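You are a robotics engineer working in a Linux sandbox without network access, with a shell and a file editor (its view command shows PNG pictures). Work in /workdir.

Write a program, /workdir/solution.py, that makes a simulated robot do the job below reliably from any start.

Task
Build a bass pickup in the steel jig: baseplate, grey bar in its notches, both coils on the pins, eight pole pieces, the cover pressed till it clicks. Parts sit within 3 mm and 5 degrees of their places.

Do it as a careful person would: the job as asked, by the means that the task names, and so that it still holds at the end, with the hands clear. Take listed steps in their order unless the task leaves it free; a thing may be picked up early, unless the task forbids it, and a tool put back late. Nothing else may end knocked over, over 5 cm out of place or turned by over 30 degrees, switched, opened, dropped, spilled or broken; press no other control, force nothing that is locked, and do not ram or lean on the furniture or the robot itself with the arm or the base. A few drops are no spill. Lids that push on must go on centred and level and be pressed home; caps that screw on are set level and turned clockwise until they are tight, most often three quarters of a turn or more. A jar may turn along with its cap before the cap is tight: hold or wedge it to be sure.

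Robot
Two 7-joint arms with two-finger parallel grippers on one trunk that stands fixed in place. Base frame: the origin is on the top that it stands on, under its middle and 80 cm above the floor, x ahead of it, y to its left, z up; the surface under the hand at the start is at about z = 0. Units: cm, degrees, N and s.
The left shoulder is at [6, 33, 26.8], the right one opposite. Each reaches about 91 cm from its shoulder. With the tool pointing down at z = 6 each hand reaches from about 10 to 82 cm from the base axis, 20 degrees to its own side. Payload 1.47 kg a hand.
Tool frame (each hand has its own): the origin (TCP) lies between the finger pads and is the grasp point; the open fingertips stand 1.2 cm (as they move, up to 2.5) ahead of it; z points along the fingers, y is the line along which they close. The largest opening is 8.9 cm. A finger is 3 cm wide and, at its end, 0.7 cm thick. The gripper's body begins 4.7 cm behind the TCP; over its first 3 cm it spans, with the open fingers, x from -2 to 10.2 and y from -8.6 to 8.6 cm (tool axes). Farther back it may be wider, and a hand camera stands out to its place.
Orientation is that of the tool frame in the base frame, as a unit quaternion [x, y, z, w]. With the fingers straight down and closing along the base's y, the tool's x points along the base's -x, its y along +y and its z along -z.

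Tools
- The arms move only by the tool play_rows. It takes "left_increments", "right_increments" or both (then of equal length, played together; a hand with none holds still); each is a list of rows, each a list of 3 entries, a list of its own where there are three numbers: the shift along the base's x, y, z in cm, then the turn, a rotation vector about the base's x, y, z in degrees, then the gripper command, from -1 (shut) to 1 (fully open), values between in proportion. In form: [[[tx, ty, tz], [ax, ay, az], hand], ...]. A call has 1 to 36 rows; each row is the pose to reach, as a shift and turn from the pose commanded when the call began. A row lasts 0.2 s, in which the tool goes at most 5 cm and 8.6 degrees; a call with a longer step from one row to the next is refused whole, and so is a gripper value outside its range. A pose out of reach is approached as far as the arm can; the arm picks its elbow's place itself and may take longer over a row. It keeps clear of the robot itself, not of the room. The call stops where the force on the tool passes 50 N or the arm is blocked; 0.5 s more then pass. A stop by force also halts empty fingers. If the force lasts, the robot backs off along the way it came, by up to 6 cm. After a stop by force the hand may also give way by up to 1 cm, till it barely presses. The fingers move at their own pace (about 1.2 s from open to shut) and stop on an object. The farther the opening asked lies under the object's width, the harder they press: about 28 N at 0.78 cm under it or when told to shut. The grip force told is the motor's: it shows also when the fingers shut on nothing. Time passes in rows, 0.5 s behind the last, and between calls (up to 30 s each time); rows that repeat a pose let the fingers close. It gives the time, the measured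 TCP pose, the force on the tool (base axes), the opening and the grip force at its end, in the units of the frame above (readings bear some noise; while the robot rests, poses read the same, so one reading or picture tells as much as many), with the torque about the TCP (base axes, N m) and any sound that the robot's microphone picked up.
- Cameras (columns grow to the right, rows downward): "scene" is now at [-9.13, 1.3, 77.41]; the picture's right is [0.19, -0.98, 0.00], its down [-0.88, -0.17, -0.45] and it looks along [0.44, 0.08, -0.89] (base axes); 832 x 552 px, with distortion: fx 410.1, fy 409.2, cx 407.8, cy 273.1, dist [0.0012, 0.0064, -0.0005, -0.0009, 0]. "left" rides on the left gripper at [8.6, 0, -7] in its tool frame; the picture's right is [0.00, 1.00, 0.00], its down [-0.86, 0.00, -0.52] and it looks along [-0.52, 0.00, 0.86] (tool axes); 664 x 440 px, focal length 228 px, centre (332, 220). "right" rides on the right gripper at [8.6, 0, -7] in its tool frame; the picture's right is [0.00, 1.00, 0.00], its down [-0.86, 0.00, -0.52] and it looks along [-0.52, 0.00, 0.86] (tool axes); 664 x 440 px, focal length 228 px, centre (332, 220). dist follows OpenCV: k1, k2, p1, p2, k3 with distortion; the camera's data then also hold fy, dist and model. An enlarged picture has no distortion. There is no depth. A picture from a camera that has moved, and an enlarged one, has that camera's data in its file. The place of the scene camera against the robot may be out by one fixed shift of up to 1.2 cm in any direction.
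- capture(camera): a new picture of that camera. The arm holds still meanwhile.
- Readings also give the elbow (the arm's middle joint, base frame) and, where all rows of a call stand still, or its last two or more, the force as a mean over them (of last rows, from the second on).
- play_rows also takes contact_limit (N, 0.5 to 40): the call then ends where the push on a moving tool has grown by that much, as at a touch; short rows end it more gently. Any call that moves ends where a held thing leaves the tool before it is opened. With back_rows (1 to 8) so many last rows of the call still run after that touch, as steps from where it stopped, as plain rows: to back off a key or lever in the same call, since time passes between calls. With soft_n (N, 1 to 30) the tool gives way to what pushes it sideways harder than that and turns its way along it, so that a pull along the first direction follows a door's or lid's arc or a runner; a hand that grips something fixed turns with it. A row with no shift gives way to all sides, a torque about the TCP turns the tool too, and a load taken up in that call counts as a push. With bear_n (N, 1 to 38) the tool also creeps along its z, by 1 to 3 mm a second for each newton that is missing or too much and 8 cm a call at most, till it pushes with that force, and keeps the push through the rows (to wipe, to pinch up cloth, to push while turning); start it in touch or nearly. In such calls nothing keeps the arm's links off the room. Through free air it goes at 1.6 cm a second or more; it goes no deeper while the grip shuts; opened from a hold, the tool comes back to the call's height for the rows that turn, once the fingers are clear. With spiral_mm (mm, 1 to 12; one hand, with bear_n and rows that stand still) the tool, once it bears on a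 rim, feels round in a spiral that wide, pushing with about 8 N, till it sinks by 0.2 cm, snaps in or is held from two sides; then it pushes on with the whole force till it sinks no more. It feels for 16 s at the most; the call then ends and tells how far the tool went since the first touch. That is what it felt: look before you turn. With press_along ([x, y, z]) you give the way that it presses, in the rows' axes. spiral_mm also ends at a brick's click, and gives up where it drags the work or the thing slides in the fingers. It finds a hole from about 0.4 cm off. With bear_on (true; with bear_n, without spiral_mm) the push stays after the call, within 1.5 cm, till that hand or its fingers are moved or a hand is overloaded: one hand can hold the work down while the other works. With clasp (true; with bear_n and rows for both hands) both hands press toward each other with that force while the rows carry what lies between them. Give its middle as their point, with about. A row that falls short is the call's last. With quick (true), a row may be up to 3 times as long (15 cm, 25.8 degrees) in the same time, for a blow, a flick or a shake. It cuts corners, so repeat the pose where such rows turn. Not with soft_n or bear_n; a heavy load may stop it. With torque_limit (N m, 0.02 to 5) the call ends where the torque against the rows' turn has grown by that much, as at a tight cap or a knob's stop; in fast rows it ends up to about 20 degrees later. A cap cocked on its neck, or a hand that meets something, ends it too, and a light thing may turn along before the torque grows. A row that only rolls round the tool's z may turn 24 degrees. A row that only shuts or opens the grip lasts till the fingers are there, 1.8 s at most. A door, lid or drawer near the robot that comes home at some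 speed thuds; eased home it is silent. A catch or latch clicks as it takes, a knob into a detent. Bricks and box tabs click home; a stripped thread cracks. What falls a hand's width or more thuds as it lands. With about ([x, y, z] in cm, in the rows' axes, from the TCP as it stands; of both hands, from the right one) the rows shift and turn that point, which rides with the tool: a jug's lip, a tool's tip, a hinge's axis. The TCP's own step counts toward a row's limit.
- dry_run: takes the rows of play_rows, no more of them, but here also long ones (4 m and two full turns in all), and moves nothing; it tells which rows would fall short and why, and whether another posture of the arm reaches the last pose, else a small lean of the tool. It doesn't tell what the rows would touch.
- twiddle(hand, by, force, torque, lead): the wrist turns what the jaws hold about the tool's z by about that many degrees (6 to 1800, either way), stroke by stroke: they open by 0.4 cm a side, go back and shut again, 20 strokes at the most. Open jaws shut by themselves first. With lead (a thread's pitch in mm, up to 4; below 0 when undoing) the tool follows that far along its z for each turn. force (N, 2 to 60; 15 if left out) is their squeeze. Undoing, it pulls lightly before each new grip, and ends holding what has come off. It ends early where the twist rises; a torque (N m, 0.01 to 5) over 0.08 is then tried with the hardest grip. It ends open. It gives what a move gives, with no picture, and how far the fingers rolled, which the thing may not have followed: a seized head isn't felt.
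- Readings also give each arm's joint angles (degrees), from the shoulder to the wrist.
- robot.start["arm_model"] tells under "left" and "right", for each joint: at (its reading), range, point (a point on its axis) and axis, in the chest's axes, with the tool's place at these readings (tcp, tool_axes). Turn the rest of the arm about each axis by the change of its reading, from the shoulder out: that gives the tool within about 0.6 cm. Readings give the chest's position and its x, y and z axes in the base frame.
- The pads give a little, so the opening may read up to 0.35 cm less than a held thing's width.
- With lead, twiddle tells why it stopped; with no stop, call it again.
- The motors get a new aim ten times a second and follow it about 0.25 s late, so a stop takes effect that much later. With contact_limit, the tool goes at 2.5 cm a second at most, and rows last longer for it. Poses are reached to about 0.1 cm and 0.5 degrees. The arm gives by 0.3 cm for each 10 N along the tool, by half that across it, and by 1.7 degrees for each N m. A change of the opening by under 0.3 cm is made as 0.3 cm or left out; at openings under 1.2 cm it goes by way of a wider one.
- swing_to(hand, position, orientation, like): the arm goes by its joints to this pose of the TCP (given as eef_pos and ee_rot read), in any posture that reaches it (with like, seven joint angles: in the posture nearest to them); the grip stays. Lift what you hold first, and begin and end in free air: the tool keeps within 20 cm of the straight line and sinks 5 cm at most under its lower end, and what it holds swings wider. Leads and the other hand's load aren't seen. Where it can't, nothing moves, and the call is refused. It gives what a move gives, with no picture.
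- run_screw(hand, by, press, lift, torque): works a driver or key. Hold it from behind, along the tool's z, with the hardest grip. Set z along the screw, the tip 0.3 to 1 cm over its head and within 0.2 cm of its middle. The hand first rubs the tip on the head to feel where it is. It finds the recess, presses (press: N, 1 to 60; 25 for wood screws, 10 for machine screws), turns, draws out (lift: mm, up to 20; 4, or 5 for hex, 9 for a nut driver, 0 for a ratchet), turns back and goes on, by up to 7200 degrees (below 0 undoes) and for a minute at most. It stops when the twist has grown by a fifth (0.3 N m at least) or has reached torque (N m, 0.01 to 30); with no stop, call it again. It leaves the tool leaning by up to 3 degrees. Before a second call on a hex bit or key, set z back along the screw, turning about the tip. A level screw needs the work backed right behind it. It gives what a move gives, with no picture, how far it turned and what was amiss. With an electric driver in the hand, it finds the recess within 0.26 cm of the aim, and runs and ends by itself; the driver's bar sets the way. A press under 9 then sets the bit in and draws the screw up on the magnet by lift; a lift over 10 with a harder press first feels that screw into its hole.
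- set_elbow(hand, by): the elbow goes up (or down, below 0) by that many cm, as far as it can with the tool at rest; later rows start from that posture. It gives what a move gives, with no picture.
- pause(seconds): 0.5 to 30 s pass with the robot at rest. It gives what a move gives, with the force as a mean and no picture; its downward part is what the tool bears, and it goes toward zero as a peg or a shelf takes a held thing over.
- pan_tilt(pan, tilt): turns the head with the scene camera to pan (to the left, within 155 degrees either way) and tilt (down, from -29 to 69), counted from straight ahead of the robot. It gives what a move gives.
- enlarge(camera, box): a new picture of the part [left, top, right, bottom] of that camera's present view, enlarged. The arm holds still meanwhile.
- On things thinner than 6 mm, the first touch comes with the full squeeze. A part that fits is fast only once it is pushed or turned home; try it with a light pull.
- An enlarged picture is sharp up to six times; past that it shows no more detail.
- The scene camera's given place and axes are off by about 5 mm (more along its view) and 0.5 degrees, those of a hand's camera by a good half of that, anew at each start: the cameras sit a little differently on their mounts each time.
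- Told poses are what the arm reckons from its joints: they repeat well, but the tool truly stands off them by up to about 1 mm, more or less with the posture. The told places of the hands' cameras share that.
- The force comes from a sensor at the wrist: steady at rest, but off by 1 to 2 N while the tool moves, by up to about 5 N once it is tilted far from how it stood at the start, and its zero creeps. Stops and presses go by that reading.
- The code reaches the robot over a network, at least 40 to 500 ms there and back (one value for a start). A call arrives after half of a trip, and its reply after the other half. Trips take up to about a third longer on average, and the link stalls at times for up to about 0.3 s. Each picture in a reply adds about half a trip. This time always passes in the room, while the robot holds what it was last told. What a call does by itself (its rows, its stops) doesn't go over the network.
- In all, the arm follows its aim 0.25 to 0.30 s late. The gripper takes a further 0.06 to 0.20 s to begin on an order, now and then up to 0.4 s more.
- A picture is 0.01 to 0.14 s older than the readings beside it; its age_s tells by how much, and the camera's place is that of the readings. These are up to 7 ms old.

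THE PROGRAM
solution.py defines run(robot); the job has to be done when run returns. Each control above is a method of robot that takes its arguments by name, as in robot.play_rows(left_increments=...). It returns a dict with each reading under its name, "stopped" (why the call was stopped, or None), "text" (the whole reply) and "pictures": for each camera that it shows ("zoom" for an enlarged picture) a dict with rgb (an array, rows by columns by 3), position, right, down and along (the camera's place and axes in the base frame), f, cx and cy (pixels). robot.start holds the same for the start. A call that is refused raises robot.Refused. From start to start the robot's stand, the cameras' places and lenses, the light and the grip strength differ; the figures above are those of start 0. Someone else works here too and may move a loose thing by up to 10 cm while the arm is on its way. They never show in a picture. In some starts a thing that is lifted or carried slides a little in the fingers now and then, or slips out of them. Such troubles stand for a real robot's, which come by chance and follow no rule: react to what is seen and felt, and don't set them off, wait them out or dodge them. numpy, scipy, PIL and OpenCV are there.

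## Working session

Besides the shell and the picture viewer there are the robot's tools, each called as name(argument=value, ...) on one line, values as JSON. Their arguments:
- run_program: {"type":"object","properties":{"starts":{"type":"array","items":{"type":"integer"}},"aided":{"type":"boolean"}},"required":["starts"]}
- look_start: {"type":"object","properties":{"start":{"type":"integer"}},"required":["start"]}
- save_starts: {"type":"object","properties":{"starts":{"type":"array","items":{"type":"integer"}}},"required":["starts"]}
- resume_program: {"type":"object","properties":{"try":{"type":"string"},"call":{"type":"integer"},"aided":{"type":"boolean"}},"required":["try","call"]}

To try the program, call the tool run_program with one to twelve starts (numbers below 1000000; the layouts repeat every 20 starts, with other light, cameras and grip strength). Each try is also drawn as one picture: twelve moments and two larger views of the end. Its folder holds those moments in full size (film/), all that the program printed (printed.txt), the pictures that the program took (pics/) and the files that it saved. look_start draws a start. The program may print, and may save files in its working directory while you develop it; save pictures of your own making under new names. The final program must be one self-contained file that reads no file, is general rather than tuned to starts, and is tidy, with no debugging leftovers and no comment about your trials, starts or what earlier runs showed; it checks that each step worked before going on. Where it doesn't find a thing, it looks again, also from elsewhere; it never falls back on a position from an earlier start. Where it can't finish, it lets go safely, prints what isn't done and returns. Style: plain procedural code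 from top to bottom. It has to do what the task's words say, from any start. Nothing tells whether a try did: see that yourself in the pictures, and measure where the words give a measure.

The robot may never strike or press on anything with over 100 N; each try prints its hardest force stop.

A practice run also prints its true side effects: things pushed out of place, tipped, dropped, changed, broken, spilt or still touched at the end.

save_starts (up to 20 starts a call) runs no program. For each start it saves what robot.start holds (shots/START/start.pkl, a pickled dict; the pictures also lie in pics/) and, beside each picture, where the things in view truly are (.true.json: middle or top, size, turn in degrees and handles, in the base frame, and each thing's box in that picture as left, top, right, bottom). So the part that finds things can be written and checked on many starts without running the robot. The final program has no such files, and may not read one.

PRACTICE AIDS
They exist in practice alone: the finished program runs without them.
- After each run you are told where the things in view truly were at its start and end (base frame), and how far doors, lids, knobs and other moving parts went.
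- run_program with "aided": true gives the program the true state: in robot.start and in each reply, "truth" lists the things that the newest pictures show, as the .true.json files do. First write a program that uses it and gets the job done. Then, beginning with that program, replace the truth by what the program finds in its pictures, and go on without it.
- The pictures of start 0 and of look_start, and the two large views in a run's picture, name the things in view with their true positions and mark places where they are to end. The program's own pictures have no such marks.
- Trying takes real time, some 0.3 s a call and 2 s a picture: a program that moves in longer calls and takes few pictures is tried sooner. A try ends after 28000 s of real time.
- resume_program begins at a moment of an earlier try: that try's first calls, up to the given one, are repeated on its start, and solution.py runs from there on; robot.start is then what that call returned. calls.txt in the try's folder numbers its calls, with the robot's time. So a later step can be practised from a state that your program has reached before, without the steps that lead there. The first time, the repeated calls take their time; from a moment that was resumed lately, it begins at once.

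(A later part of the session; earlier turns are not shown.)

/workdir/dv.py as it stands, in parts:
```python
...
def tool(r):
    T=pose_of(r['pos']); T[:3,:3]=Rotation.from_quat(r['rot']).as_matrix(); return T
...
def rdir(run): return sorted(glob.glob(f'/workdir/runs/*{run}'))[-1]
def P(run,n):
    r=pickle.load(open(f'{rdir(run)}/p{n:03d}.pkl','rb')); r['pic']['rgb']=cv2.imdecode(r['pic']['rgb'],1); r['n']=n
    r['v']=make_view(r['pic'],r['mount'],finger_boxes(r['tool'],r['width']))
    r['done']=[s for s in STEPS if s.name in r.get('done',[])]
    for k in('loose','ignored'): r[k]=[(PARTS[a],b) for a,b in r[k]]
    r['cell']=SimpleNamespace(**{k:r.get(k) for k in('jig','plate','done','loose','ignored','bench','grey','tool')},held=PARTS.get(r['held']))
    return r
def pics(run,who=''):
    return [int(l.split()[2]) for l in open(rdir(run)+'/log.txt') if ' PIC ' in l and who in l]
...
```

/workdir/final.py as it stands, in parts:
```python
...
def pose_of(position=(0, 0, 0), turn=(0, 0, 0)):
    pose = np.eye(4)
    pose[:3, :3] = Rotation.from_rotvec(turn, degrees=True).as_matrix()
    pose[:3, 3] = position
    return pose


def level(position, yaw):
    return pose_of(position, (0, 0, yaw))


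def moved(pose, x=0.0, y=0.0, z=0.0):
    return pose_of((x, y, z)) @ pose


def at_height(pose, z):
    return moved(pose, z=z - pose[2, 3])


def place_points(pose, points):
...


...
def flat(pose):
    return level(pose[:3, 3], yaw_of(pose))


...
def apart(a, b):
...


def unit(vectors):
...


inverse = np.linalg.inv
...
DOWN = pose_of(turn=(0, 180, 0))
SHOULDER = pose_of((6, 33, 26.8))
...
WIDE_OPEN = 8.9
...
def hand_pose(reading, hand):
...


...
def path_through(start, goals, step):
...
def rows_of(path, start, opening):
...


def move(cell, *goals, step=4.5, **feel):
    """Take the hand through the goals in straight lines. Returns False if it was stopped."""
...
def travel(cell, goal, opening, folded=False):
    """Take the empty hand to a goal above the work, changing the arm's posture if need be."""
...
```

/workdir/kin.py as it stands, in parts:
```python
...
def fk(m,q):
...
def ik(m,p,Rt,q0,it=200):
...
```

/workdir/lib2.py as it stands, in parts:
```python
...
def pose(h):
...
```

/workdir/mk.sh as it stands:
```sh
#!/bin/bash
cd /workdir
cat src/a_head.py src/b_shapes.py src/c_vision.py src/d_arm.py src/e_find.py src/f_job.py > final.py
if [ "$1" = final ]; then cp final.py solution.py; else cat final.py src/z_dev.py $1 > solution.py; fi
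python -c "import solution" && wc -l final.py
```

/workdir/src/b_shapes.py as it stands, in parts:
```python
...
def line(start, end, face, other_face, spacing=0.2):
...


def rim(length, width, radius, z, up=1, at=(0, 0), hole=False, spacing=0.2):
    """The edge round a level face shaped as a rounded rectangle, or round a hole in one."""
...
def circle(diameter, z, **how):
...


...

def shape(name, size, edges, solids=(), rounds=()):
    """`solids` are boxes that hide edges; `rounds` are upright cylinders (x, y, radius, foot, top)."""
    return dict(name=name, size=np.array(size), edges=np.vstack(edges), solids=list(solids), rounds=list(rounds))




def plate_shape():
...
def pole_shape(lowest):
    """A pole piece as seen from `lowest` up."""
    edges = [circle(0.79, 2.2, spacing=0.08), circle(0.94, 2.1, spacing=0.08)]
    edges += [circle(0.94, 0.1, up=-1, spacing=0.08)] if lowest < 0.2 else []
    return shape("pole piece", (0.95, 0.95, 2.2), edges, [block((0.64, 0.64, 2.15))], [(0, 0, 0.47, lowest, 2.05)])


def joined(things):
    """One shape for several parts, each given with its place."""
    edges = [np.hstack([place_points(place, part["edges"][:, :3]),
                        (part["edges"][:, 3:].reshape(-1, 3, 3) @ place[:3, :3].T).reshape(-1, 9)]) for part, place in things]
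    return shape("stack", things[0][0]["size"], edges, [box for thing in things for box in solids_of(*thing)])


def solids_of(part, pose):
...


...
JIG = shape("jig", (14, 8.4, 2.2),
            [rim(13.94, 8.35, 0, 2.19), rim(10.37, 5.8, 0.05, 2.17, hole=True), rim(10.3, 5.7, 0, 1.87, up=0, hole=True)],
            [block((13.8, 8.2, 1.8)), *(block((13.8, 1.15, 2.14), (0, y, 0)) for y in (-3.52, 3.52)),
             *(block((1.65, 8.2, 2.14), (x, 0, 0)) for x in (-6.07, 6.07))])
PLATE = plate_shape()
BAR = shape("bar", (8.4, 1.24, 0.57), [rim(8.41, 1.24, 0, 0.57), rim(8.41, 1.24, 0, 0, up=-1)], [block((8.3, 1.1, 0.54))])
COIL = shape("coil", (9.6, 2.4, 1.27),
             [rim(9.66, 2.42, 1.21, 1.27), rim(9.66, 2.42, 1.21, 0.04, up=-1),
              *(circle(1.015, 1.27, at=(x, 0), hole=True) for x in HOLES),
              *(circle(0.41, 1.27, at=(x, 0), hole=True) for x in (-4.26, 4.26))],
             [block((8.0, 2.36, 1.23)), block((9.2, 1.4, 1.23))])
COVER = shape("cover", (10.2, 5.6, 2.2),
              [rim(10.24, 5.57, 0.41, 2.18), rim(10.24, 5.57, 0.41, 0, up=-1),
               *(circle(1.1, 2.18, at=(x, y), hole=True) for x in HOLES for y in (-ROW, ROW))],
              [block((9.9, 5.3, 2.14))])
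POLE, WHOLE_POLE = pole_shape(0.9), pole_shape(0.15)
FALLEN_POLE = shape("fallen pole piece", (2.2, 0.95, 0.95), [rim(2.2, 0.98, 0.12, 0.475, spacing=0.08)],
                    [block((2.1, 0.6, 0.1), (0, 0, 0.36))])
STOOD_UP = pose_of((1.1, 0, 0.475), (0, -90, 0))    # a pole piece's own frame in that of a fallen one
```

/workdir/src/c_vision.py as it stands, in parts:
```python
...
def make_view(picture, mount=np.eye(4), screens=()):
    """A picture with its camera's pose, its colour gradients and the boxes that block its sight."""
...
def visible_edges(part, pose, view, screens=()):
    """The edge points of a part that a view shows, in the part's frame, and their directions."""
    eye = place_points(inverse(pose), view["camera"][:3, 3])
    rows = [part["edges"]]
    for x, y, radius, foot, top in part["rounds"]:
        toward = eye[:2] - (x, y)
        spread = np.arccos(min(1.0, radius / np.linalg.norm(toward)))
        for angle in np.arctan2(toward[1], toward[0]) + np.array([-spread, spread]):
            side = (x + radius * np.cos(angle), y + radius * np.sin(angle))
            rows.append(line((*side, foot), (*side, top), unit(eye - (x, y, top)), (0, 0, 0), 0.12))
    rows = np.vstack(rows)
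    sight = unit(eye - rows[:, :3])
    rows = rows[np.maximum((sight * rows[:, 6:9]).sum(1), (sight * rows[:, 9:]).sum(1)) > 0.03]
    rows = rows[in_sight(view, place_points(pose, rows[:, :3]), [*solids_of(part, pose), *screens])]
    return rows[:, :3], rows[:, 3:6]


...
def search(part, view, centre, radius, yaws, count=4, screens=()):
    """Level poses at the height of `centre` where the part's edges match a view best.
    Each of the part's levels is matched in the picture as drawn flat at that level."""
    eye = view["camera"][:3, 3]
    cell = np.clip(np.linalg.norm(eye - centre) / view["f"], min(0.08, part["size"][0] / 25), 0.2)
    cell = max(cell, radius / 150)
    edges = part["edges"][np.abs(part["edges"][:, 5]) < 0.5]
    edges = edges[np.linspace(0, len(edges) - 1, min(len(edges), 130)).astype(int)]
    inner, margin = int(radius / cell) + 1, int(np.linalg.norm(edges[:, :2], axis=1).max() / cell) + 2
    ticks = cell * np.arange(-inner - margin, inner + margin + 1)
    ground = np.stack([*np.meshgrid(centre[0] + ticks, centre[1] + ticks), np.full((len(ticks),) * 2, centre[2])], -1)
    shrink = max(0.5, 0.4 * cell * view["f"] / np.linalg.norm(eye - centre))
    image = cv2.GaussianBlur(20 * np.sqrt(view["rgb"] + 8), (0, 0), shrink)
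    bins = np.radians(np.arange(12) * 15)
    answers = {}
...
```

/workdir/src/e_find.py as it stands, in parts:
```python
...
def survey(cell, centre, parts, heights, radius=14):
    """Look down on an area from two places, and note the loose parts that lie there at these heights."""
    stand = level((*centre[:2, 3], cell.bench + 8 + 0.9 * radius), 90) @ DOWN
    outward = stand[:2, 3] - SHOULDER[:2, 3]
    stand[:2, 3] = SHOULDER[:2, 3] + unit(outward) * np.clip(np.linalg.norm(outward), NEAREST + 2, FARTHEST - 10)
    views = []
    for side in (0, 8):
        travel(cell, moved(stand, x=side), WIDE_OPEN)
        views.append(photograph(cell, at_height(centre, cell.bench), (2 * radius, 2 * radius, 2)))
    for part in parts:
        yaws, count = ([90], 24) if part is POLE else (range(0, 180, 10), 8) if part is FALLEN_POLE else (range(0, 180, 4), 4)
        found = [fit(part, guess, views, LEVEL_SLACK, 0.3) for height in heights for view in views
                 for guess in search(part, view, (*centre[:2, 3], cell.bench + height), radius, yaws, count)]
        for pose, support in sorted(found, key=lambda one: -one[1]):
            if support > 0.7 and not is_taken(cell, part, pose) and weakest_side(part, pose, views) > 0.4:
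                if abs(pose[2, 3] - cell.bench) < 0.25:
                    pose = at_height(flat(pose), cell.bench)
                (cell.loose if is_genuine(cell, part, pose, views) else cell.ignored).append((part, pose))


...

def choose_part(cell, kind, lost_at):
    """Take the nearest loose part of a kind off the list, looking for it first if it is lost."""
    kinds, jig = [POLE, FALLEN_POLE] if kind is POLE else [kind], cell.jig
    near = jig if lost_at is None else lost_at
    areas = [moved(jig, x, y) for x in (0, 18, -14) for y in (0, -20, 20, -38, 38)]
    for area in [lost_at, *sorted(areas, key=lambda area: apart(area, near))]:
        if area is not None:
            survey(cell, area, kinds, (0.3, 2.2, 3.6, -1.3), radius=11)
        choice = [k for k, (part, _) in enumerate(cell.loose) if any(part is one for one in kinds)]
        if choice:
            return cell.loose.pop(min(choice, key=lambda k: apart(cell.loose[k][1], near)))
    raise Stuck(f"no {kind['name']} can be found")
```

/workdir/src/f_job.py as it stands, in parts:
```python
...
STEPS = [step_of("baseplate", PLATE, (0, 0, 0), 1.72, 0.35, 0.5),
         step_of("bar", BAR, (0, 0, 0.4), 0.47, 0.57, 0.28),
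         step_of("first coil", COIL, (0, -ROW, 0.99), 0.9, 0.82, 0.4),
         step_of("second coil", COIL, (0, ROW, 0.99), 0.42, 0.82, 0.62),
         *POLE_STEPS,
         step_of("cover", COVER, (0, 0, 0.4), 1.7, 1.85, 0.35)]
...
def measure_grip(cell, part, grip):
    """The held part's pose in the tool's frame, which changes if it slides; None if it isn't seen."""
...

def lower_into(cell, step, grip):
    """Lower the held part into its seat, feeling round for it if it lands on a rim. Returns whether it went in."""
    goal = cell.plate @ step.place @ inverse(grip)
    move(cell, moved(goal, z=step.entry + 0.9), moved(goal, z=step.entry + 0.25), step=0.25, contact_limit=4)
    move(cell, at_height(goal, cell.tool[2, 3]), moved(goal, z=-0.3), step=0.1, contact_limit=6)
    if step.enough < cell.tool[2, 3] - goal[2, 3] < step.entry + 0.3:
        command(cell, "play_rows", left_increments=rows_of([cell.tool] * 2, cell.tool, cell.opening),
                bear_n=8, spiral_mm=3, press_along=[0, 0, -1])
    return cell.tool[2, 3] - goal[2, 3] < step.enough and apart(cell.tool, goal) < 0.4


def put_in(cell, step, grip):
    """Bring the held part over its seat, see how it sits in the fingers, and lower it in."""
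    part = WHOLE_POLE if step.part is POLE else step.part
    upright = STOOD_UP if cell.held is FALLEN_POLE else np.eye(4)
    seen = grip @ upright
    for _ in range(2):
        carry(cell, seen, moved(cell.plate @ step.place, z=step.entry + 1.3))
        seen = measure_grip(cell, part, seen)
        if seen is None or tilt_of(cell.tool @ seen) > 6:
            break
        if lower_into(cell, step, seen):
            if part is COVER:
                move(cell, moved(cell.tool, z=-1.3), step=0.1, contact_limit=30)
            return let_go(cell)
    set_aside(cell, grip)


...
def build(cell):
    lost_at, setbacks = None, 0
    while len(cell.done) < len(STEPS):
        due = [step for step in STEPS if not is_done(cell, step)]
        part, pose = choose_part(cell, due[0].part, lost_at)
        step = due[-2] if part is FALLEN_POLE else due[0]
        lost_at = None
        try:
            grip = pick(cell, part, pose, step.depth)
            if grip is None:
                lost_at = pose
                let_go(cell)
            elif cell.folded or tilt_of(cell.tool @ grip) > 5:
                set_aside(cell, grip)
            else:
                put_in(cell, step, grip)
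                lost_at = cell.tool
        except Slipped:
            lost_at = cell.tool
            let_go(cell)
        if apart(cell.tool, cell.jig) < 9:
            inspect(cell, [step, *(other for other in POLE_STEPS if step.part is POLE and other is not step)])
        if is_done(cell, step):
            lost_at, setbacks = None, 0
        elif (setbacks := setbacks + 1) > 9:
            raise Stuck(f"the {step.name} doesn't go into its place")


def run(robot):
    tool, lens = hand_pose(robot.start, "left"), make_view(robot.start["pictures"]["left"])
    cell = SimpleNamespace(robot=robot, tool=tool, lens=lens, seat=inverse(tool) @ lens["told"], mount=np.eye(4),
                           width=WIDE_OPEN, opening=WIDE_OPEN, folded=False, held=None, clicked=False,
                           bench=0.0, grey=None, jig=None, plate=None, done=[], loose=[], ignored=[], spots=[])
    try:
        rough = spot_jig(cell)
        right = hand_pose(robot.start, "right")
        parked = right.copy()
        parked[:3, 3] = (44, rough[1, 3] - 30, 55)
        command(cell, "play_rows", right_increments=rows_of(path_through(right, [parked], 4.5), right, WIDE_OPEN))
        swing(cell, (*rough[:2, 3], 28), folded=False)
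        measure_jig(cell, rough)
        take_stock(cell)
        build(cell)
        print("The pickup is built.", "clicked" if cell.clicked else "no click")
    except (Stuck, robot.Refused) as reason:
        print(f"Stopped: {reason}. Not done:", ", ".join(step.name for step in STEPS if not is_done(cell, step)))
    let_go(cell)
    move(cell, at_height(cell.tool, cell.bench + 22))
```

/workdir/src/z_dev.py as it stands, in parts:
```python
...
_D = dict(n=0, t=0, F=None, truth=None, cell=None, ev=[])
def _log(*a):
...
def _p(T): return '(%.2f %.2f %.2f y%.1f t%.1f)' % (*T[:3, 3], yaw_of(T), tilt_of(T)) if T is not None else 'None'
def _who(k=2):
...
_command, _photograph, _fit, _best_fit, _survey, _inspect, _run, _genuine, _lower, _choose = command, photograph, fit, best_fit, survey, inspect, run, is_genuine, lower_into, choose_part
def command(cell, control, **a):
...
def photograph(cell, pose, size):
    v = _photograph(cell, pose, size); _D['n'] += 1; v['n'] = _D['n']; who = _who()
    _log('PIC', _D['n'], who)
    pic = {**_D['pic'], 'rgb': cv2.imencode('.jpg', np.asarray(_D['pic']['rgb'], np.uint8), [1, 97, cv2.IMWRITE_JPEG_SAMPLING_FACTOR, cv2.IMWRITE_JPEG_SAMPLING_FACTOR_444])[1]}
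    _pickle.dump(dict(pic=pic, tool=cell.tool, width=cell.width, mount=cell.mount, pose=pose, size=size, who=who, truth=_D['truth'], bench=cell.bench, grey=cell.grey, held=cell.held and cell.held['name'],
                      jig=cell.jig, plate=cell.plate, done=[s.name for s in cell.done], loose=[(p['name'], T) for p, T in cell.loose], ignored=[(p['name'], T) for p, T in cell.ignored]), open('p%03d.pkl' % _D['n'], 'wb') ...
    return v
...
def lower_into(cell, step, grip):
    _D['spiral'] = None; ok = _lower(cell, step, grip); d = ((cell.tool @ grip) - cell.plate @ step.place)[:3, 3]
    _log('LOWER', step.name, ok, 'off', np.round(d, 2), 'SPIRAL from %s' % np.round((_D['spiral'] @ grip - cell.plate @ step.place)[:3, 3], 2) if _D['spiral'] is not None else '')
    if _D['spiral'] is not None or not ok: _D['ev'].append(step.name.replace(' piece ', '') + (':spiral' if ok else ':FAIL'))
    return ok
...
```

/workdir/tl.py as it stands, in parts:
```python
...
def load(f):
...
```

```bash
cd /workdir && python - <<'E'
s=open('src/e_find.py').read()
s=s.replace('''    """Look down on an area from two places,''','''    """Look down on an area from three places,''')
s=s.replace('''    for side in (0, 8):
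        travel(cell, moved(stand, x=side), WIDE_OPEN)''','''    for shift in ((0, 0), (4, -6), (8, 0)):
        travel(cell, moved(stand, *shift), WIDE_OPEN)''')
open('src/e_find.py','w').write(s)
s=open('src/z_dev.py').read()
s=s.replace("    pic = {**_D['pic']","""    if _D['truth'] and who.startswith('survey<choose'):
        T = _D['truth']; T = T['things'] if isinstance(T, dict) else T
        _log('  truth', [(t['name'].split()[-1], *np.round(t['centre'], 1).tolist(), t.get('yaw')) for t in T if t['name'].split()[-1] in _D['kind'].split()])
    pic = {**_D['pic']""")
s=s.replace("def choose_part(cell, kind, lost_at):\n","def choose_part(cell, kind, lost_at):\n    _D['kind'] = kind['name']\n")
open('src/z_dev.py','w').write(s)
E
./mk.sh
```

```text
835 final.py
```

run_program(starts=[8,13], aided=true)

```text
start 8: the program ran to its end; ended at 620 s after 305 calls; force stops 0; side effects: none; picture: runs/021_start8/film.png
truly, at the start (base frame, cm): brass baseplate middle [34.7, 31.5, 2.5], turned -90.0 degrees; grey bar middle [20.8, 31.5, 2.6], turned -90.0 degrees; copper coil middle [26.7, 31.5, 2.2], turned -90.0 degrees; copper coil middle [31.7, 21.0, 2.2], turned 0.0 degrees; pole piece middle [20.7, -4.0, 2.7], turned -90.0 degrees; pole piece middle [20.7, -8.2, 2.7], turned -90.0 degrees; pole piece middle [20.7, -12.4, 2.7], turned -90.0 degrees; pole piece middle [20.7, -16.6, 2.7], turned -90.0 degrees; pole piece middle [24.9, -4.0, 2.7], turned -90.0 degrees; pole piece middle [24.9, -8.2, 2.7], turned -90.0 degrees; pole piece middle [24.9, -12.4, 2.7], turned -90.0 degrees; pole piece middle [24.9, -16.6, 2.7], turned -90.0 degrees; black pickup cover middle [33.0, -5.0, 2.7], turned 0.0 degrees; steel threaded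 insert middle [42.5, -5.0, 1.0], turned -70.0 degrees; black neck bolt middle [45.0, 34.0, 4.0], turned -98.0 degrees; long hex key middle [42.6, -18.6, 1.4], turned -12.0 degrees
truly, at the end (base frame, cm): brass baseplate middle [28.3, 8.5, 4.3], turned -90.0 degrees; grey bar middle [28.3, 8.5, 4.1], turned -90.0 degrees; copper coil middle [27.0, 8.5, 5.0], turned -90.0 degrees; copper coil middle [29.5, 8.6, 5.0], turned -90.0 degrees; pole piece middle [27.0, 5.7, 4.9], turned -91.0 degrees; pole piece middle [27.0, 7.6, 4.9], turned -91.0 degrees; pole piece middle [27.0, 9.5, 4.9], turned -91.0 degrees; pole piece middle [27.0, 11.4, 4.9], turned -90.0 degrees; pole piece middle [29.5, 5.7, 4.9], turned -90.0 degrees; pole piece middle [29.6, 7.6, 4.9], turned -90.0 degrees; pole piece middle [29.6, 9.5, 4.9], turned -89.0 degrees; pole piece middle [29.5, 11.4, 4.9], turned -90.0 degrees; black pickup cover middle [28.3, 8.5, 4.9], turned -91.0 degrees; steel pickup jig middle [28.3, 8.5, 2.7], turned -90.0 degrees; pickup assembly board middle [28.3, 8.5, 2.3], turned -90.0 degrees; cardboard sheet middle [33.9, 8.0, 0.2], turned -89.0 degrees
truly, parts that move: drill quill slides from 0 (shut) to 60 (open) mm: 48.6 at the start, 48.6 to 48.6 on the way, 48.6 at the end; left bench drawer slides from 0 (shut) to 340 (open) mm: 0 at the start, 0 to 0 on the way, 0 at the end; right bench drawer slides from 0 (shut) to 340 (open) mm: 0 at the start, 0 to 0 on the way, 0 at the end
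The pickup is built. clicked
t 620.2 real 1074 pics 90 lost:baseplate@105 first coil:spiral slip@274 lost:coil@279 cover:spiral

start 13: the program ran to its end; ended at 496 s after 292 calls; force stops 0; side effects: none; picture: runs/021_start13/film.png
truly, at the start (base frame, cm): brass baseplate middle [34.7, 21.5, 2.5], turned -90.0 degrees; grey bar middle [20.8, 21.5, 2.6], turned -90.0 degrees; copper coil middle [26.7, 21.5, 2.2], turned -90.0 degrees; copper coil middle [31.7, 11.0, 2.2], turned 0.0 degrees; pole piece middle [20.7, -14.0, 2.7], turned -90.0 degrees; pole piece middle [20.7, -18.2, 2.7], turned -90.0 degrees; pole piece middle [20.7, -22.4, 2.7], turned -90.0 degrees; pole piece middle [20.7, -26.6, 2.7], turned -90.0 degrees; pole piece middle [24.9, -14.0, 2.7], turned -90.0 degrees; pole piece middle [24.9, -18.2, 2.7], turned -90.0 degrees; pole piece middle [24.9, -22.4, 2.7], turned -90.0 degrees; pole piece middle [24.9, -26.6, 2.7], turned -90.0 degrees; black pickup cover middle [33.0, -15.0, 2.7], turned 0.0 degrees; long hex key middle [42.6, -28.6, 1.4], turned -12.0 degrees; steel threaded insert middle [42.5, -15.0, 1.0], turned -70.0 degrees; steel pickup jig middle [28.2, -1.5, 2.7], turned -90.0 degrees
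truly, at the end (base frame, cm): brass baseplate middle [28.2, -1.7, 4.3], turned -90.0 degrees; copper coil middle [26.9, -1.7, 5.0], turned -90.0 degrees; copper coil middle [29.4, -1.7, 5.0], turned -90.0 degrees; pole piece middle [26.9, -4.6, 4.9], turned -91.0 degrees; pole piece middle [26.9, -2.7, 4.9], turned -89.0 degrees; pole piece middle [26.9, -0.8, 4.9], turned -89.0 degrees; pole piece middle [26.9, 1.2, 4.9], turned -74.0 degrees; pole piece middle [29.4, -4.6, 4.9], turned -89.0 degrees; pole piece middle [29.4, -2.7, 4.9], turned -90.0 degrees; pole piece middle [29.4, -0.8, 4.9], turned -88.0 degrees; pole piece middle [29.4, 1.1, 4.9], turned -90.0 degrees; black pickup cover middle [28.2, -1.7, 4.9], turned -90.0 degrees; steel pickup jig middle [28.2, -1.7, 2.7], turned -90.0 degrees; pickup assembly board middle [28.2, -1.7, 2.3], turned -90.0 degrees; cardboard sheet middle [33.8, -2.1, 0.2], turned -89.0 degrees; brass threaded insert middle [45.5, -6.6, 1.0], turned -70.0 degrees
truly, parts that move: left bench drawer slides from 0 (shut) to 340 (open) mm: 0 at the start, 0 to 0 on the way, 0 at the end; right bench drawer slides from 0 (shut) to 340 (open) mm: 0 at the start, 0 to 0 on the way, 0 at the end
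The pickup is built. clicked
t 495.7 real 914 pics 85 second coil:spiral slip@390 lost:pole piece@393 pole8:spiral cover:spiral
```

```bash
cd /workdir/runs && awk '$1>76 && $1<140' 021_start8/log.txt | cut -c1-150 | grep -v 'PIC' | grep -v travel; echo; awk '$1>266 && $1<300' 021_start8/log.txt | cut -c1-150 | grep -v 'PIC'| grep -v travel; echo; awk '$1>380 && $1<412' 021_start13/log.txt | cut -c1-220 | grep -v 'PIC'| grep -v travel | grep -v '  pole '; grep -h -E 'LOWER|REAL' 021_start8/log.txt 021_start13/log.txt 020_start0/log.txt | grep -E 'SPIRAL|REAL'
```

```text
95   best look_at<pick baseplate 0.89 (34.82 31.56 1.63 y90.0 t0.0) d [-0.01 -0.01 -0.  ] [ 0. -0.  0.]
100    . pick<build  (34.81 31.56 3.95 y90.2 t0.4) w 6.47 F [0.1, -0.1, 0.0]   [30, -12, -30, 166, -13, 25, -78]
100   best look_at<pick baseplate 0.89 (34.79 31.58 1.64 y90.0 t0.0) d [-0.03  0.02  0.01] [ 0.  0. -0.]
102    . set_fingers<pick  (35.01 31.53 4.34 y90.2 t0.1) w 4.6 F [0.7, -0.1, 2.0] 2 held thing left the tool;   [29, -12, -30, 165, -13, 26, -78]
104    . set_fingers<let_go  (35.00 31.54 4.27 y90.2 t0.3) w 5.49 F [0.2, -0.1, 0.0]   [29, -12, -30, 165, -13, 26, -78]
106    . let_go<build  (35.00 31.53 11.68 y90.2 t0.1) w 5.49 F [0.2, -0.1, -0.2]   [26, -28, -25, 161, -16, 46, -75]
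107   truth [('baseplate', 34.3, 31.5, 2.5, -90.0)]
110   truth [('baseplate', 34.3, 31.5, 2.5, -90.0)]
112   truth [('baseplate', 34.3, 31.5, 2.5, -90.0)]
112   found baseplate 0.84 (34.44 31.55 1.63 y89.6 t0.0) ok
112 CHOSE baseplate (34.44 31.55 1.63 y89.6 t0.0)
132   best look_at<pick baseplate 0.91 (34.45 31.57 1.63 y89.7 t0.0) d [0.01 0.03 0.  ] [ 0.  -0.   0.1]
137    . pick<build  (34.44 31.54 3.84 y89.7 t0.3) w 6.47 F [0.2, 0.1, 0.1]   [28, -12, -28, 166, -13, 25, -78]
137   best look_at<pick baseplate 0.89 (34.46 31.55 1.64 y89.7 t0.0) d [ 0.01 -0.03  0.  ] [ 0.  0. -0.]

268   best look_at<pick coil 0.96 (26.85 31.63 1.63 y90.0 t0.0) d [0.06 0.01 0.  ] [ 0. -0.  0.]
272    . pick<build  (26.94 31.67 5.00 y89.7 t0.3) w 3.28 F [0.3, 0.2, 0.0]   [10, -34, -10, 180, -11, 34, -80]
272   best look_at<pick coil 0.93 (26.85 31.60 1.64 y90.0 t0.0) d [ 0.   -0.03  0.  ] [ 0. -0. -0.]
274    . set_fingers<pick  (26.95 31.68 5.02 y89.7 t0.2) w 2.39 F [0.5, 0.1, 0.3]   [10, -34, -11, 180, -11, 34, -80]
274 SLIPPED carry<put_in (26.91 31.68 9.96 y-90.3 t0.2)
278    . set_fingers<let_go  (26.89 31.68 9.93 y89.7 t0.2) w 2.29 F [0.3, 0.2, -0.2]   [11, -48, -10, 177, -9, 51, -80]
279    . let_go<build  (26.95 31.69 11.71 y89.7 t0.3) w 2.29 F [0.2, 0.1, -0.2]   [11, -51, -10, 175, -9, 56, -80]
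281   truth [('coil', 27.6, 31.6, 2.2, -91.0), ('coil', 29.5, 8.5, 5.0, -91.0)]
283   truth [('coil', 27.6, 31.6, 2.2, -91.0), ('coil', 29.5, 8.5, 5.0, -91.0)]
285   truth [('coil', 27.6, 31.6, 2.2, -91.0), ('coil', 29.5, 8.5, 5.0, -91.0)]
285   found coil 0.96 (27.72 31.62 1.63 y89.2 t0.0) ok
285 CHOSE coil (27.72 31.62 1.63 y89.2 t0.0)
297   best look_at<pick coil 0.95 (27.75 31.63 1.63 y89.2 t0.0) d [0.03 0.01 0.  ] [ 0. -0.  0.]

382   fit inspect<build jig 0.90 (28.21 -1.72 1.63 y90.3 t0.0) d [-0.01 -0.02  0.  ] [-0.  0. -0.]
382   best inspect<build stack 0.81 (28.22 -1.75 3.46 y90.4 t0.0) d [-0.01  0.01 -0.01] [-0.  0.  0.]
382 CHOSE pole piece (20.73 -26.67 1.63 y90.0 t0.0)
385   best look_at<pick pole piece 0.97 (20.75 -26.73 1.63 y90.0 t0.0) d [ 0.02 -0.06  0.  ] [ 0.  0. -0.]
388    . pick<build  (20.75 -26.69 5.32 y89.8 t0.3) w 1.79 F [-0.1, -0.2, 0.0]   [47, 47, 38, 89, -33, 56, 5]
388   best look_at<pick pole piece 0.94 (20.75 -26.67 1.64 y90.0 t0.0) d [-0.    0.06  0.  ] [ 0.  0. -0.]
390    . set_fingers<pick  (20.76 -26.70 5.33 y89.8 t0.3) w 0.95 F [0.0, -0.3, 0.2]   [46, 47, 38, 89, -33, 56, 5]
390 SLIPPED carry<put_in (20.74 -26.70 9.87 y-90.2 t0.3)
393    . set_fingers<let_go  (20.74 -26.71 9.88 y89.8 t0.3) w 1.01 F [0.0, -0.2, 0.0]   [46, 43, 40, 88, -30, 60, 4]
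394    . let_go<build  (20.73 -26.64 11.60 y89.8 t0.3) w 1.01 F [0.1, -0.3, -0.1]   [45, 42, 41, 87, -29, 62, 3]
395   truth [('piece', 27.0, -4.6, 4.9, -91.0), ('piece', 27.0, -2.7, 4.9, -89.0), ('piece', 27.0, -0.8, 4.9, -88.0), ('piece', 20.7, -26.8, 2.7, -78.0), ('piece', 29.5, -4.6, 4.9, -89.0), ('piece', 29.5, -2.7, 4.9, -90.
397   truth [('piece', 27.0, -4.6, 4.9, -91.0), ('piece', 27.0, -2.7, 4.9, -89.0), ('piece', 27.0, -0.8, 4.9, -88.0), ('piece', 20.7, -26.8, 2.7, -78.0), ('piece', 29.5, -4.6, 4.9, -89.0), ('piece', 29.5, -2.7, 4.9, -90.
398   truth [('piece', 27.0, -4.6, 4.9, -91.0), ('piece', 27.0, -2.7, 4.9, -89.0), ('piece', 27.0, -0.8, 4.9, -88.0), ('piece', 20.7, -26.8, 2.7, -78.0), ('piece', 29.5, -4.6, 4.9, -89.0), ('piece', 29.5, -2.7, 4.9, -90.
398   found pole piece 0.81 (20.70 -26.78 1.63 y90.0 t0.0) ok
398   found pole piece 0.73 (24.90 -18.40 0.30 y90.0 t0.0) ok
398   found pole piece 0.72 (20.71 -18.40 0.31 y90.0 t0.0) ok
398   found pole piece 0.72 (24.90 -26.79 0.38 y90.0 t0.0) ok
398   found pole piece 0.71 (24.91 -22.60 0.33 y90.0 t0.0) ok
398   found pole piece 0.70 (20.71 -22.59 0.34 y90.0 t0.0) ok
398 CHOSE pole piece (20.70 -26.78 1.63 y90.0 t0.0)
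258 LOWER first coil True off [ 0.04  0.03 -0.03] SPIRAL from [ 0.06 -0.02  0.74]
604 LOWER cover True off [-0.    0.02  0.02] SPIRAL from [ 0.07 -0.07  1.72]
620 REAL {'pan_': 2, 'capt': 2, 'enla': 90, 'play': 668, 'swin': 12, 'playC': 221} cpu 76
208 LOWER second coil True off [ 0.04 -0.07  0.44] SPIRAL from [ 0.03 -0.03  0.76]
453 LOWER pole piece 8 True off [-0.08  0.23  0.53] SPIRAL from [ 0.05 -0.01  1.74]
482 LOWER cover True off [0.08 0.17 0.05] SPIRAL from [ 0.02 -0.03  1.85]
496 REAL {'pan_': 1, 'capt': 1, 'enla': 65, 'play': 574, 'swin': 13, 'playC': 191} cpu 68
163 LOWER bar True off [ 0.01 -0.09 -0.05] SPIRAL from [-0.    0.05  0.44]
233 LOWER second coil True off [0.07 0.13 0.37] SPIRAL from [0.04 0.02 0.67]
465 LOWER pole piece 8 True off [ 0.04 -0.09  0.52] SPIRAL from [-0.03 -0.01  1.79]
511 REAL {'pan_': 1, 'capt': 1, 'enla': 54, 'play': 354, 'swin': 6, 'playC': 115} cpu 37
```

```bash
cd /workdir && cat kin.py | head -70; python - <<'E'
import pickle
s=pickle.load(open('/workdir/shots/0/start.pkl','rb'))
m=s['arm_model']['left']
print(m if len(str(m))<1500 else str(m)[:1500])
E
```

```text
import numpy as np
from scipy.spatial.transform import Rotation as Rot
def fk(m,q):
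    Rm=np.eye(3); t=np.zeros(3); ax=[]; pt=[]
    for a,p,d in zip(m['axis'],m['point'],np.radians(np.array(q)-m['at'])):
        a=np.array(a)/np.linalg.norm(a); p=np.array(p)
        ax.append(Rm@a); pt.append(Rm@p+t)
        Q=Rot.from_rotvec(a*d).as_matrix()
        t=Rm@(p-Q@p)+t; Rm=Rm@Q
    return Rm@m['tcp']+t+[0,0,26.8], Rm@np.array(m['tool_axes']).T, np.array(ax), np.array(pt)+[0,0,26.8]
def ik(m,p,Rt,q0,it=200):
    q=np.array(q0,float); lo,hi=np.array(m['range']).T
    for i in range(it):
        pp,RR,ax,pt=fk(m,q)
        e=np.r_[p-pp,20*Rot.from_matrix(Rt@RR.T).as_rotvec()]
        J=np.vstack([np.cross(ax,pp-pt).T,20*ax.T])
        Ji=J.T@np.linalg.inv(J@J.T+.5*np.eye(6))
        pull=np.zeros(7); pull[2]=-np.radians(q[2])*.3 if i<it-10 else 0
        d=Ji@e+(np.eye(7)-np.linalg.pinv(J)@J)@pull
        d*=min(1,.3/max(1e-9,abs(d).max()))
        q=np.clip(q+np.degrees(d),lo,hi)
    return q,np.linalg.norm(e)
def ik5(m,p,Rt,q0,q5,it=60):
    q=np.array(q0,float); q[4]=q5; idx=[0,1,2,3,5,6]
    for i in range(it):
        pp,RR,ax,pt=fk(m,q)
        e=np.r_[p-pp,20*Rot.from_matrix(Rt@RR.T).as_rotvec()]
        J=np.vstack([np.cross(ax,pp-pt).T,20*ax.T])[:,idx]
        d=J.T@np.linalg.solve(J@J.T+.1*np.eye(6),e)
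        d*=min(1,.3/max(1e-9,abs(d).max()))
        q[idx]+=np.degrees(d)
    q[6]=(q[6]+180)%360-180
    return q,np.linalg.norm(e)
{'at': [78.52, -50.78, -45.59, 131.04, -33.63, 89.63, -134.13], 'range': [[-175.0, 175.0], [-116.0, 118.0], [-175.0, 175.0], [-3.0, 181.0], [-175.0, 175.0], [-95.0, 178.0], [-175.0, 175.0]], 'point': [[6.0, 33.0, 0.0], [6.0, 33.0, 0.0], [1.48, 55.24, 18.53], [5.62, 53.71, 21.38], [32.56, 32.07, 27.62], [32.56, 32.07, 27.62], [37.85, 26.61, 17.92]], 'axis': [[0.0, 0.0, -1.0], [0.98, 0.199, 0.0], [0.1542, -0.7592, -0.6323], [0.5959, 0.582, -0.5534], [-0.6957, 0.7183, 0.0062], [0.7183, 0.6957, 0.0006], [-0.0005, -0.0003, 1.0]], 'slides': [False, False, False, False, False, False, False], 'tcp': [37.86, 26.62, 2.94], 'tool_axes': [[-1.0, 0.0008, -0.0005], [0.0008, 1.0, 0.0003], [0.0005, 0.0003, -1.0]]}
```

```bash
cd /workdir && cat > t14.py <<'E'
from dv import *
from kin import fk,ik
m=pickle.load(open('/workdir/shots/0/start.pkl','rb'))['arm_model']['left']
for dy in (5,-10):
  for yaw in (90,135,180,45,0,-90):
    T0=level((27,11.3+dy,15),yaw)@DOWN
    q=[47,-20,0,150,0,45,-42]
    for y in np.linspace(90,yaw,8): q,e=ik(m,T0[:3,3],(level((0,0,0),y)@DOWN)[:3,:3],q,40)
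    G=level((27,11.3+dy,8),yaw)@pose_of(turn=(0,90,0))@DOWN
    out=[]
    for T in path_through(T0,[G],4):
        q,e=ik(m,T[:3,3],T[:3,:3],q,40); out.append((np.round(q).astype(int).tolist(),round(e,1)))
    _,_,ax,pt=fk(m,q)
    print(dy,yaw,'z',G[:3,2].round(1),'x',G[:3,0].round(1),out[0][0],out[len(out)//2][0],out[-1],max(o[1] for o in out),'elbow',pt[3].round(),'wrist',pt[4].round(),pt[6].round())
E
python t14.py
```

```text
5 90 z [-0. -1. -0.] x [-0. -0.  1.] [35, -40, 0, 167, 8, 49, -61] [3, -27, 0, 175, 69, 58, -140] ([-31, 28, 10, 158, 68, 84, -175], np.float64(2.8)) 2.8 elbow [22. 42. 50.] wrist [27. 41. 16.] [27. 31.  8.]
5 135 z [ 0.7 -0.7 -0. ] x [ 0. -0.  1.] [38, -43, 0, 169, 1, 46, -8] [-175, -116, -75, 181, 3, 178, -131] ([46, -96, 175, 157, 175, -17, 9], np.float64(7.5)) 36.4 elbow [-14.  53.  19.] wrist [ 6. 30.  1.] [12. 23.  9.]
5 180 z [ 1. -0. -0.] x [ 0. -0.  1.] [42, -41, 0, 168, -7, 48, 46] [68, -41, 0, 181, -80, 49, 131] ([114, 27, -10, 165, -77, 82, 175], np.float64(5.4)) 5.4 elbow [-0. 16. 50.] wrist [ 2. 15. 15.] [12. 16.  8.]
5 45 z [-0.7 -0.7 -0. ] x [-0. -0.  1.] [33, -34, 0, 162, 9, 54, -107] [7, -1, 0, 148, 40, 75, -154] ([-2, 37, 0, 129, 43, 100, -171], np.float64(0.0)) 0.0 elbow [28. 34. 47.] wrist [44. 35. 16.] [38. 27.  8.]
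5 0 z [-1.  0. -0.] x [-0.  0.  1.] [35, -29, 0, 158, 5, 58, -148] [22, 13, 0, 129, 18, 88, -166] ([19, 49, 0, 104, 21, 116, -170], np.float64(0.0)) 0.0 elbow [30. 25. 42.] wrist [52. 18. 15.] [42. 16.  8.]
5 -90 z [-0.  1. -0.] x [-0.  0.  1.] [116, -71, -62, 153, -57, 92, -175] [39, 11, 21, 133, -26, 87, -175] ([41, 50, 26, 108, -36, 121, -175], np.float64(1.0)) 9.5 elbow [24. 15. 42.] wrist [27. -8. 16.] [27.  1.  8.]
-10 90 z [-0. -1. -0.] x [-0. -0.  1.] [55, -14, 0, 148, 7, 40, -40] [44, -12, 0, 162, 107, 37, -143] ([28, 28, -9, 158, 110, 96, -175], np.float64(3.1)) 3.1 elbow [22. 25. 50.] wrist [27. 26. 16.] [27. 16.  8.]
-10 135 z [ 0.7 -0.7 -0. ] x [ 0. -0.  1.] [57, -15, 0, 150, -3, 38, 14] [74, 10, 0, 175, 27, -57, 3] ([117, 80, -27, 157, 56, -95, 60], np.float64(0.1)) 2.4 elbow [-5.  6. 27.] wrist [14. 23.  4.] [16. 12.  8.]
-10 180 z [ 1. -0. -0.] x [ 0. -0.  1.] [59, -13, 0, 146, -9, 43, 66] [79, -3, 0, 153, -77, 53, 142] ([97, 32, 0, 142, -83, 91, 174], np.float64(0.0)) 0.0 elbow [ 4. 13. 49.] wrist [ 2.  2. 16.] [12.  1.  8.]
-10 45 z [-0.7 -0.7 -0. ] x [-0. -0.  1.] [53, -11, 0, 144, 10, 46, -89] [31, 7, 0, 140, 57, 66, -145] ([19, 39, 0, 125, 65, 97, -166], np.float64(0.0)) 0.0 elbow [27. 26. 46.] wrist [43. 20. 15.] [38. 12.  8.]
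-10 0 z [-1.  0. -0.] x [-0.  0.  1.] [54, -7, 0, 139, 8, 53, -131] [38, 25, 0, 112, 29, 89, -155] ([32, 58, 0, 86, 38, 120, -159], np.float64(0.0)) 0.0 elbow [29. 18. 38.] wrist [52.  4. 15.] [42.  1.  8.]
-10 -90 z [-0.  1. -0.] x [-0.  0.  1.] [83, -6, -24, 137, -8, 56, -175] [37, 39, 39, 99, -31, 105, -175] ([50, 76, 39, 61, -44, 147, -175], np.float64(1.2)) 10.9 elbow [22.  8. 30.] wrist [ 27. -23.  16.] [ 27. -14.   8.]
```

```bash
cd /workdir && python - <<'E'
s=open('src/b_shapes.py').read()
s=s.replace('''    """`solids` are boxes that hide edges; `rounds` are upright cylinders (x, y, radius, foot, top)."""
    return dict(name=name, size=np.array(size), edges=np.vstack(edges), solids=list(solids), rounds=list(rounds))



''','''    """`solids` are boxes that hide edges; `rounds` are cylinders (frame, radius, foot, top), whose sides
    show as edges; `outline` is what the part is searched by, if not by its edges."""
    return dict(name=name, size=np.array(size), edges=np.vstack(edges), solids=list(solids), rounds=list(rounds),
                outline=np.vstack(edges) if outline is None else outline)


def placed(pose, edges):
    return np.hstack([place_points(pose, edges[:, :3]), (edges[:, 3:].reshape(-1, 3, 3) @ pose[:3, :3].T).reshape(-1, 9)])

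''').replace("def shape(name, size, edges, solids=(), rounds=()):","def shape(name, size, edges, solids=(), rounds=(), outline=None):")
s=s.replace("[(0, 0, 0.47, lowest, 2.05)]","[(np.eye(4), 0.47, lowest, 2.05)]")
old=s[s.index("    edges = [np.hstack([place_points(place"):s.index('    return shape("stack"')]
s=s.replace(old,'''    edges = [placed(place, part["edges"]) for part, place in things]\n''')
old=s[s.index('FALLEN_POLE = shape'):]
s=s.replace(old,'''STOOD_UP = pose_of((1.1, 0, 0.475), (0, -90, 0))    # a pole piece's own frame in that of a fallen one
FALLEN_POLE = shape("fallen pole piece", (2.2, 0.95, 0.95),
                    [placed(level((0, 0, 0), yaw) @ STOOD_UP, circle(0.9, 2.15, spacing=0.1)) for yaw in (0, 180)],
                    solids_of(POLE, STOOD_UP), [(STOOD_UP, 0.47, 0.15, 2.05)], rim(2.3, 1.0, 0.2, 0.475, spacing=0.08))


''')
open('src/b_shapes.py','w').write(s)
s=open('src/c_vision.py').read()
old=s[s.index('    for x, y, radius, foot, top in part["rounds"]'):s.index('    rows = np.vstack(rows)\n    sight')]
s=s.replace(old,'''    for frame, radius, foot, top in part["rounds"]:
        toward = place_points(inverse(frame), eye)
        spread = np.arccos(min(1.0, radius / np.linalg.norm(toward[:2])))
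        for angle in np.arctan2(toward[1], toward[0]) + np.array([-spread, spread]):
            side = (radius * np.cos(angle), radius * np.sin(angle))
            rows.append(placed(frame, line((*side, foot), (*side, top), unit(toward), (0, 0, 0), 0.1)))
''')
s=s.replace('edges = part["edges"][np.abs(part["edges"][:, 5]) < 0.5]','edges = part["outline"][np.abs(part["outline"][:, 5]) < 0.5]')
open('src/c_vision.py','w').write(s)

s=open('src/f_job.py').read()
s=s.replace('''def lower_into(cell, step, grip):''','''def lower_into(cell, step, seat, grip):''').replace("goal = cell.plate @ step.place @ inverse(grip)","goal = seat @ inverse(grip)")
old=s[s.index('    upright = STOOD_UP if'):s.index('        seen = measure_grip(cell, part, seen)')]
s=s.replace(old,'''    seat, seen = cell.plate @ step.place, grip
    if cell.held is FALLEN_POLE:
        outward = seat[:2, 3] - SHOULDER[:2, 3]
        seat = level(seat[:3, 3], np.degrees(np.arctan2(outward[1], outward[0])) + 50)
        carry(cell, grip, level(moved(seat, z=4)[:3, 3], 90))
        carry(cell, grip, moved(seat, z=6))
        seen = grip @ STOOD_UP
    for _ in range(2):
        carry(cell, seen, moved(seat, z=step.entry + 1.3))
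''')
s=s.replace("lower_into(cell, step, seen)","lower_into(cell, step, seat, seen)")
s=s.replace("step = due[-2] if part is FALLEN_POLE else due[0]","step = due[0]")
open('src/f_job.py','w').write(s)

s=open('src/z_dev.py').read()
old=s[s.index('def lower_into'):s.index("    if _D['spiral'] is not None or not ok")]
s=s.replace(old,'''def lower_into(cell, step, seat, grip):
    _D['spiral'] = None; ok = _lower(cell, step, seat, grip); d = ((cell.tool @ grip) - seat)[:3, 3]
    _log('LOWER', step.name, ok, 'off', np.round(d, 2), 'SPIRAL from %s' % np.round((_D['spiral'] @ grip - seat)[:3, 3], 2) if _D['spiral'] is not None else '')
''')
open('src/z_dev.py','w').write(s)
E
cat > src/y_drop.py <<'E'
# dev: induced drops
_carry = carry
_rng = np.random.default_rng(int(_time.time() * 1000) % 100000)
def carry(cell, grip, goal):
    start, hand = cell.tool @ grip, goal @ inverse(grip)
    if apart(start, goal) > 3 and _who().startswith('put_in') and _rng.random() < _DROP.get(cell.held['name'], 0) and _D.get('drops', 0) < _DROP['max']:
        _D['drops'] = _D.get('drops', 0) + 1
        height = max(cell.tool[2, 3] + max(0, cell.bench + 3.4 - start[2, 3]), hand[2, 3])
        move(cell, at_height(cell.tool, height), step=1.2)
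        path = path_through(cell.tool, [at_height(hand, height), hand], 2)
        k = int(_rng.integers(0, len(path))); name = cell.held['name']; w = cell.width; cell.held = None
        rows = rows_of(path[:k + 2], cell.tool, cell.opening)
        for r in rows[k:]: r[2] = 2 * (w + 0.8) / WIDE_OPEN - 1
        cell.opening = w + 0.8
        command(cell, 'play_rows', left_increments=rows)
        _log('DROPPED', name, k, len(path), _p(cell.tool)); _D['ev'].append('DROP:%s@%d' % (name.split()[0], _D['t']))
        raise Slipped
    return _carry(cell, grip, goal)
E
cat > mkres.py <<'E'
# usage: mkres.py run picture_n  -> src/y_res.py that restores the state saved with that picture
from dv import *
run,n=sys.argv[1],int(sys.argv[2]); extra=sys.argv[3] if len(sys.argv)>3 else ''
r=pickle.load(open(f'{rdir(run)}/p{n:03d}.pkl','rb'))
r0=P(run,pics(run,'look_at')[0])
def A(x): return 'np.array(%s)'%np.round(x,6).tolist()
spots=[at_height(flat(T),r['bench']) for k in (PLATE,COIL) for p,T in r0['loose'] if p is k]+[r0['pose']]
open('src/y_res.py','w').write(f'''
_PARTS = {{p['name']: p for p in (JIG, PLATE, BAR, COIL, POLE, COVER, FALLEN_POLE)}}
def _run(robot):
    st = robot.capture(camera='left'); tool, lens = hand_pose(robot.start, "left"), make_view(st["pictures"]["left"])
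    cell = new_cell(robot, tool, lens)
    cell.width = cell.opening = robot.start['left_gripper_width']; cell.mount = {A(r['mount'])}; cell.bench = {r['bench']}; cell.grey = {A(r['grey'])}
    cell.jig = {A(r['jig'])}; cell.plate = {A(r['plate'])}; cell.done = [s for s in STEPS if s.name in {r['done']}]
    cell.loose = [{', '.join('(_PARTS[%r], %s)'%(a,A(b)) for a,b in r['loose'])}]
    cell.ignored = [{', '.join('(_PARTS[%r], %s)'%(a,A(b)) for a,b in r['ignored'])}]
    cell.spots = [{', '.join(A(b) for b in spots)}]
    {extra}
    try: build(cell); print('built', cell.clicked)
    except (Stuck, robot.Refused) as e: print('stuck', e)
''')
E
python - <<'E'
s=open('/workdir/src/f_job.py').read()
old=s[s.index('def run(robot):'):s.index('    try:\n        rough')]
s=s.replace(old,'''def new_cell(robot, tool, lens):
    """All that is known of the robot and the work."""
    return SimpleNamespace(robot=robot, tool=tool, lens=lens, seat=inverse(tool) @ lens["told"], mount=np.eye(4),
                           width=WIDE_OPEN, opening=WIDE_OPEN, folded=False, held=None, clicked=False,
                           bench=0.0, grey=None, jig=None, plate=None, done=[], loose=[], ignored=[], spots=[])


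def run(robot):
    cell = new_cell(robot, hand_pose(robot.start, "left"), make_view(robot.start["pictures"]["left"]))
''')
open('/workdir/src/f_job.py','w').write(s)
E
grep -E 'PIC|CHOSE' runs/020_start0/log.txt | sed -n 30,46p; sed -n 125,150p runs/020_start0/calls.txt | cut -c1-100
```

```text
186 PIC 26 measure_grip<put_in
196 PIC 27 inspect<build
198 PIC 28 inspect<build
198 CHOSE coil (26.74 31.45 1.60 y89.9 t0.0)
200 PIC 29 look_at<pick
204 PIC 30 look_at<pick
212 PIC 31 measure_grip<put_in
238 PIC 32 inspect<build
240 PIC 33 inspect<build
240 CHOSE pole piece (24.90 -4.06 1.60 y90.0 t0.0)
242 PIC 34 look_at<pick
246 PIC 35 look_at<pick
253 PIC 36 measure_grip<put_in
264 PIC 37 inspect<build
266 PIC 38 inspect<build
266 CHOSE pole piece (20.72 -4.06 1.60 y90.0 t0.0)
268 PIC 39 look_at<pick
125 254.8 s play_rows
126 259.8 s play_rows
127 261.5 s play_rows
128 262.4 s play_rows
129 263.9 s play_rows
130 264.1 s enlarge
131 265.7 s play_rows
132 265.9 s enlarge
133 268.5 s play_rows
134 268.7 s enlarge
135 270.2 s play_rows
136 272.5 s play_rows
137 272.6 s enlarge
138 274.7 s play_rows
139 276.5 s play_rows
140 278.8 s play_rows
141 278.9 s enlarge
142 280.8 s play_rows
143 285.6 s play_rows
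144 287.3 s play_rows
145 288.2 s play_rows
146 289.7 s play_rows
147 289.9 s enlarge
148 291.5 s play_rows
149 291.7 s enlarge
150 294.5 s play_rows
```

```bash
cd /workdir && python mkres.py 020_start0 39 "cell.loose.append((POLE, level((20.72,-4.06,1.6),90)))" && echo "_DROP = {'pole piece': 0.8, 'max': 3}" > src/y_cfg.py && ./mk.sh "src/y_drop.py src/y_res.py src/y_cfg.py"
```

```text
850 final.py
```

resume_program(try="020_start0", call=132, aided=true)

```text
start 0: the program ran to its end; ended at 732 s after 204 calls; force stops 0; side effects: none; picture: runs/022_start0/film.png
truly, at the start (base frame, cm): brass baseplate middle [34.7, 31.5, 2.5], turned -90.0 degrees; grey bar middle [20.8, 31.5, 2.6], turned -90.0 degrees; copper coil middle [26.7, 31.5, 2.2], turned -90.0 degrees; copper coil middle [31.7, 21.0, 2.2], turned 0.0 degrees; pole piece middle [20.7, -4.0, 2.7], turned -90.0 degrees; pole piece middle [20.7, -8.2, 2.7], turned -90.0 degrees; pole piece middle [20.7, -12.4, 2.7], turned -90.0 degrees; pole piece middle [20.7, -16.6, 2.7], turned -90.0 degrees; pole piece middle [24.9, -4.0, 2.7], turned -90.0 degrees; pole piece middle [24.9, -8.2, 2.7], turned -90.0 degrees; pole piece middle [24.9, -12.4, 2.7], turned -90.0 degrees; pole piece middle [24.9, -16.6, 2.7], turned -90.0 degrees; black pickup cover middle [33.0, -5.0, 2.7], turned 0.0 degrees; black neck bolt middle [45.0, 34.0, 4.0], turned -98.0 degrees; mahogany trial block middle [45.0, 34.0, 1.8], turned -98.0 degrees; pencil middle [47.5, 17.0, 0.8], turned -82.0 degrees
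truly, at the end (base frame, cm): brass baseplate middle [28.3, 8.4, 4.3], turned -90.0 degrees; grey bar middle [28.3, 8.4, 4.1], turned -90.0 degrees; copper coil middle [27.1, 8.4, 5.0], turned -89.0 degrees; copper coil middle [29.6, 8.4, 5.0], turned -90.0 degrees; pole piece middle [26.5, 8.8, 6.2], turned -112.0 degrees; pole piece middle [20.7, -8.4, 2.7], turned -90.0 degrees; pole piece middle [20.7, -12.6, 2.7], turned -90.0 degrees; pole piece middle [20.7, -16.8, 2.7], turned -90.0 degrees; pole piece middle [29.6, 5.5, 4.9], turned -90.0 degrees; pole piece middle [25.8, 19.2, 2.1], turned -90.0 degrees; pole piece middle [24.9, -12.6, 2.7], turned -90.0 degrees; pole piece middle [24.9, -16.8, 2.7], turned -90.0 degrees; black pickup cover middle [33.0, -5.2, 2.7], turned 0.0 degrees; steel pickup jig middle [28.2, 8.3, 2.7], turned -90.0 degrees; pickup assembly board middle [28.2, 8.3, 2.3], turned -90.0 degrees; cardboard sheet middle [33.8, 7.9, 0.2], turned -89.0 degrees
truly, parts that move: left bench drawer slides from 0 (shut) to 340 (open) mm: 0 at the start, 0 to 0 on the way, 0 at the end
stuck the pole piece 2 doesn't go into its place
t 731.6 real 602 pics 65 DROP:pole@278 lost:pole piece@284 lost:pole piece@341 pole2:FAIL pole2:FAIL lost:pole piece@402 DROP:pole@443 lost:pole piece@450 lost:pole piece@501 DROP:pole@538 lost:pole piece@544 pole2:FAIL pole2:FAIL lost:pole piece@622 lost:pole piece@656 lost:pole piece@691
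```

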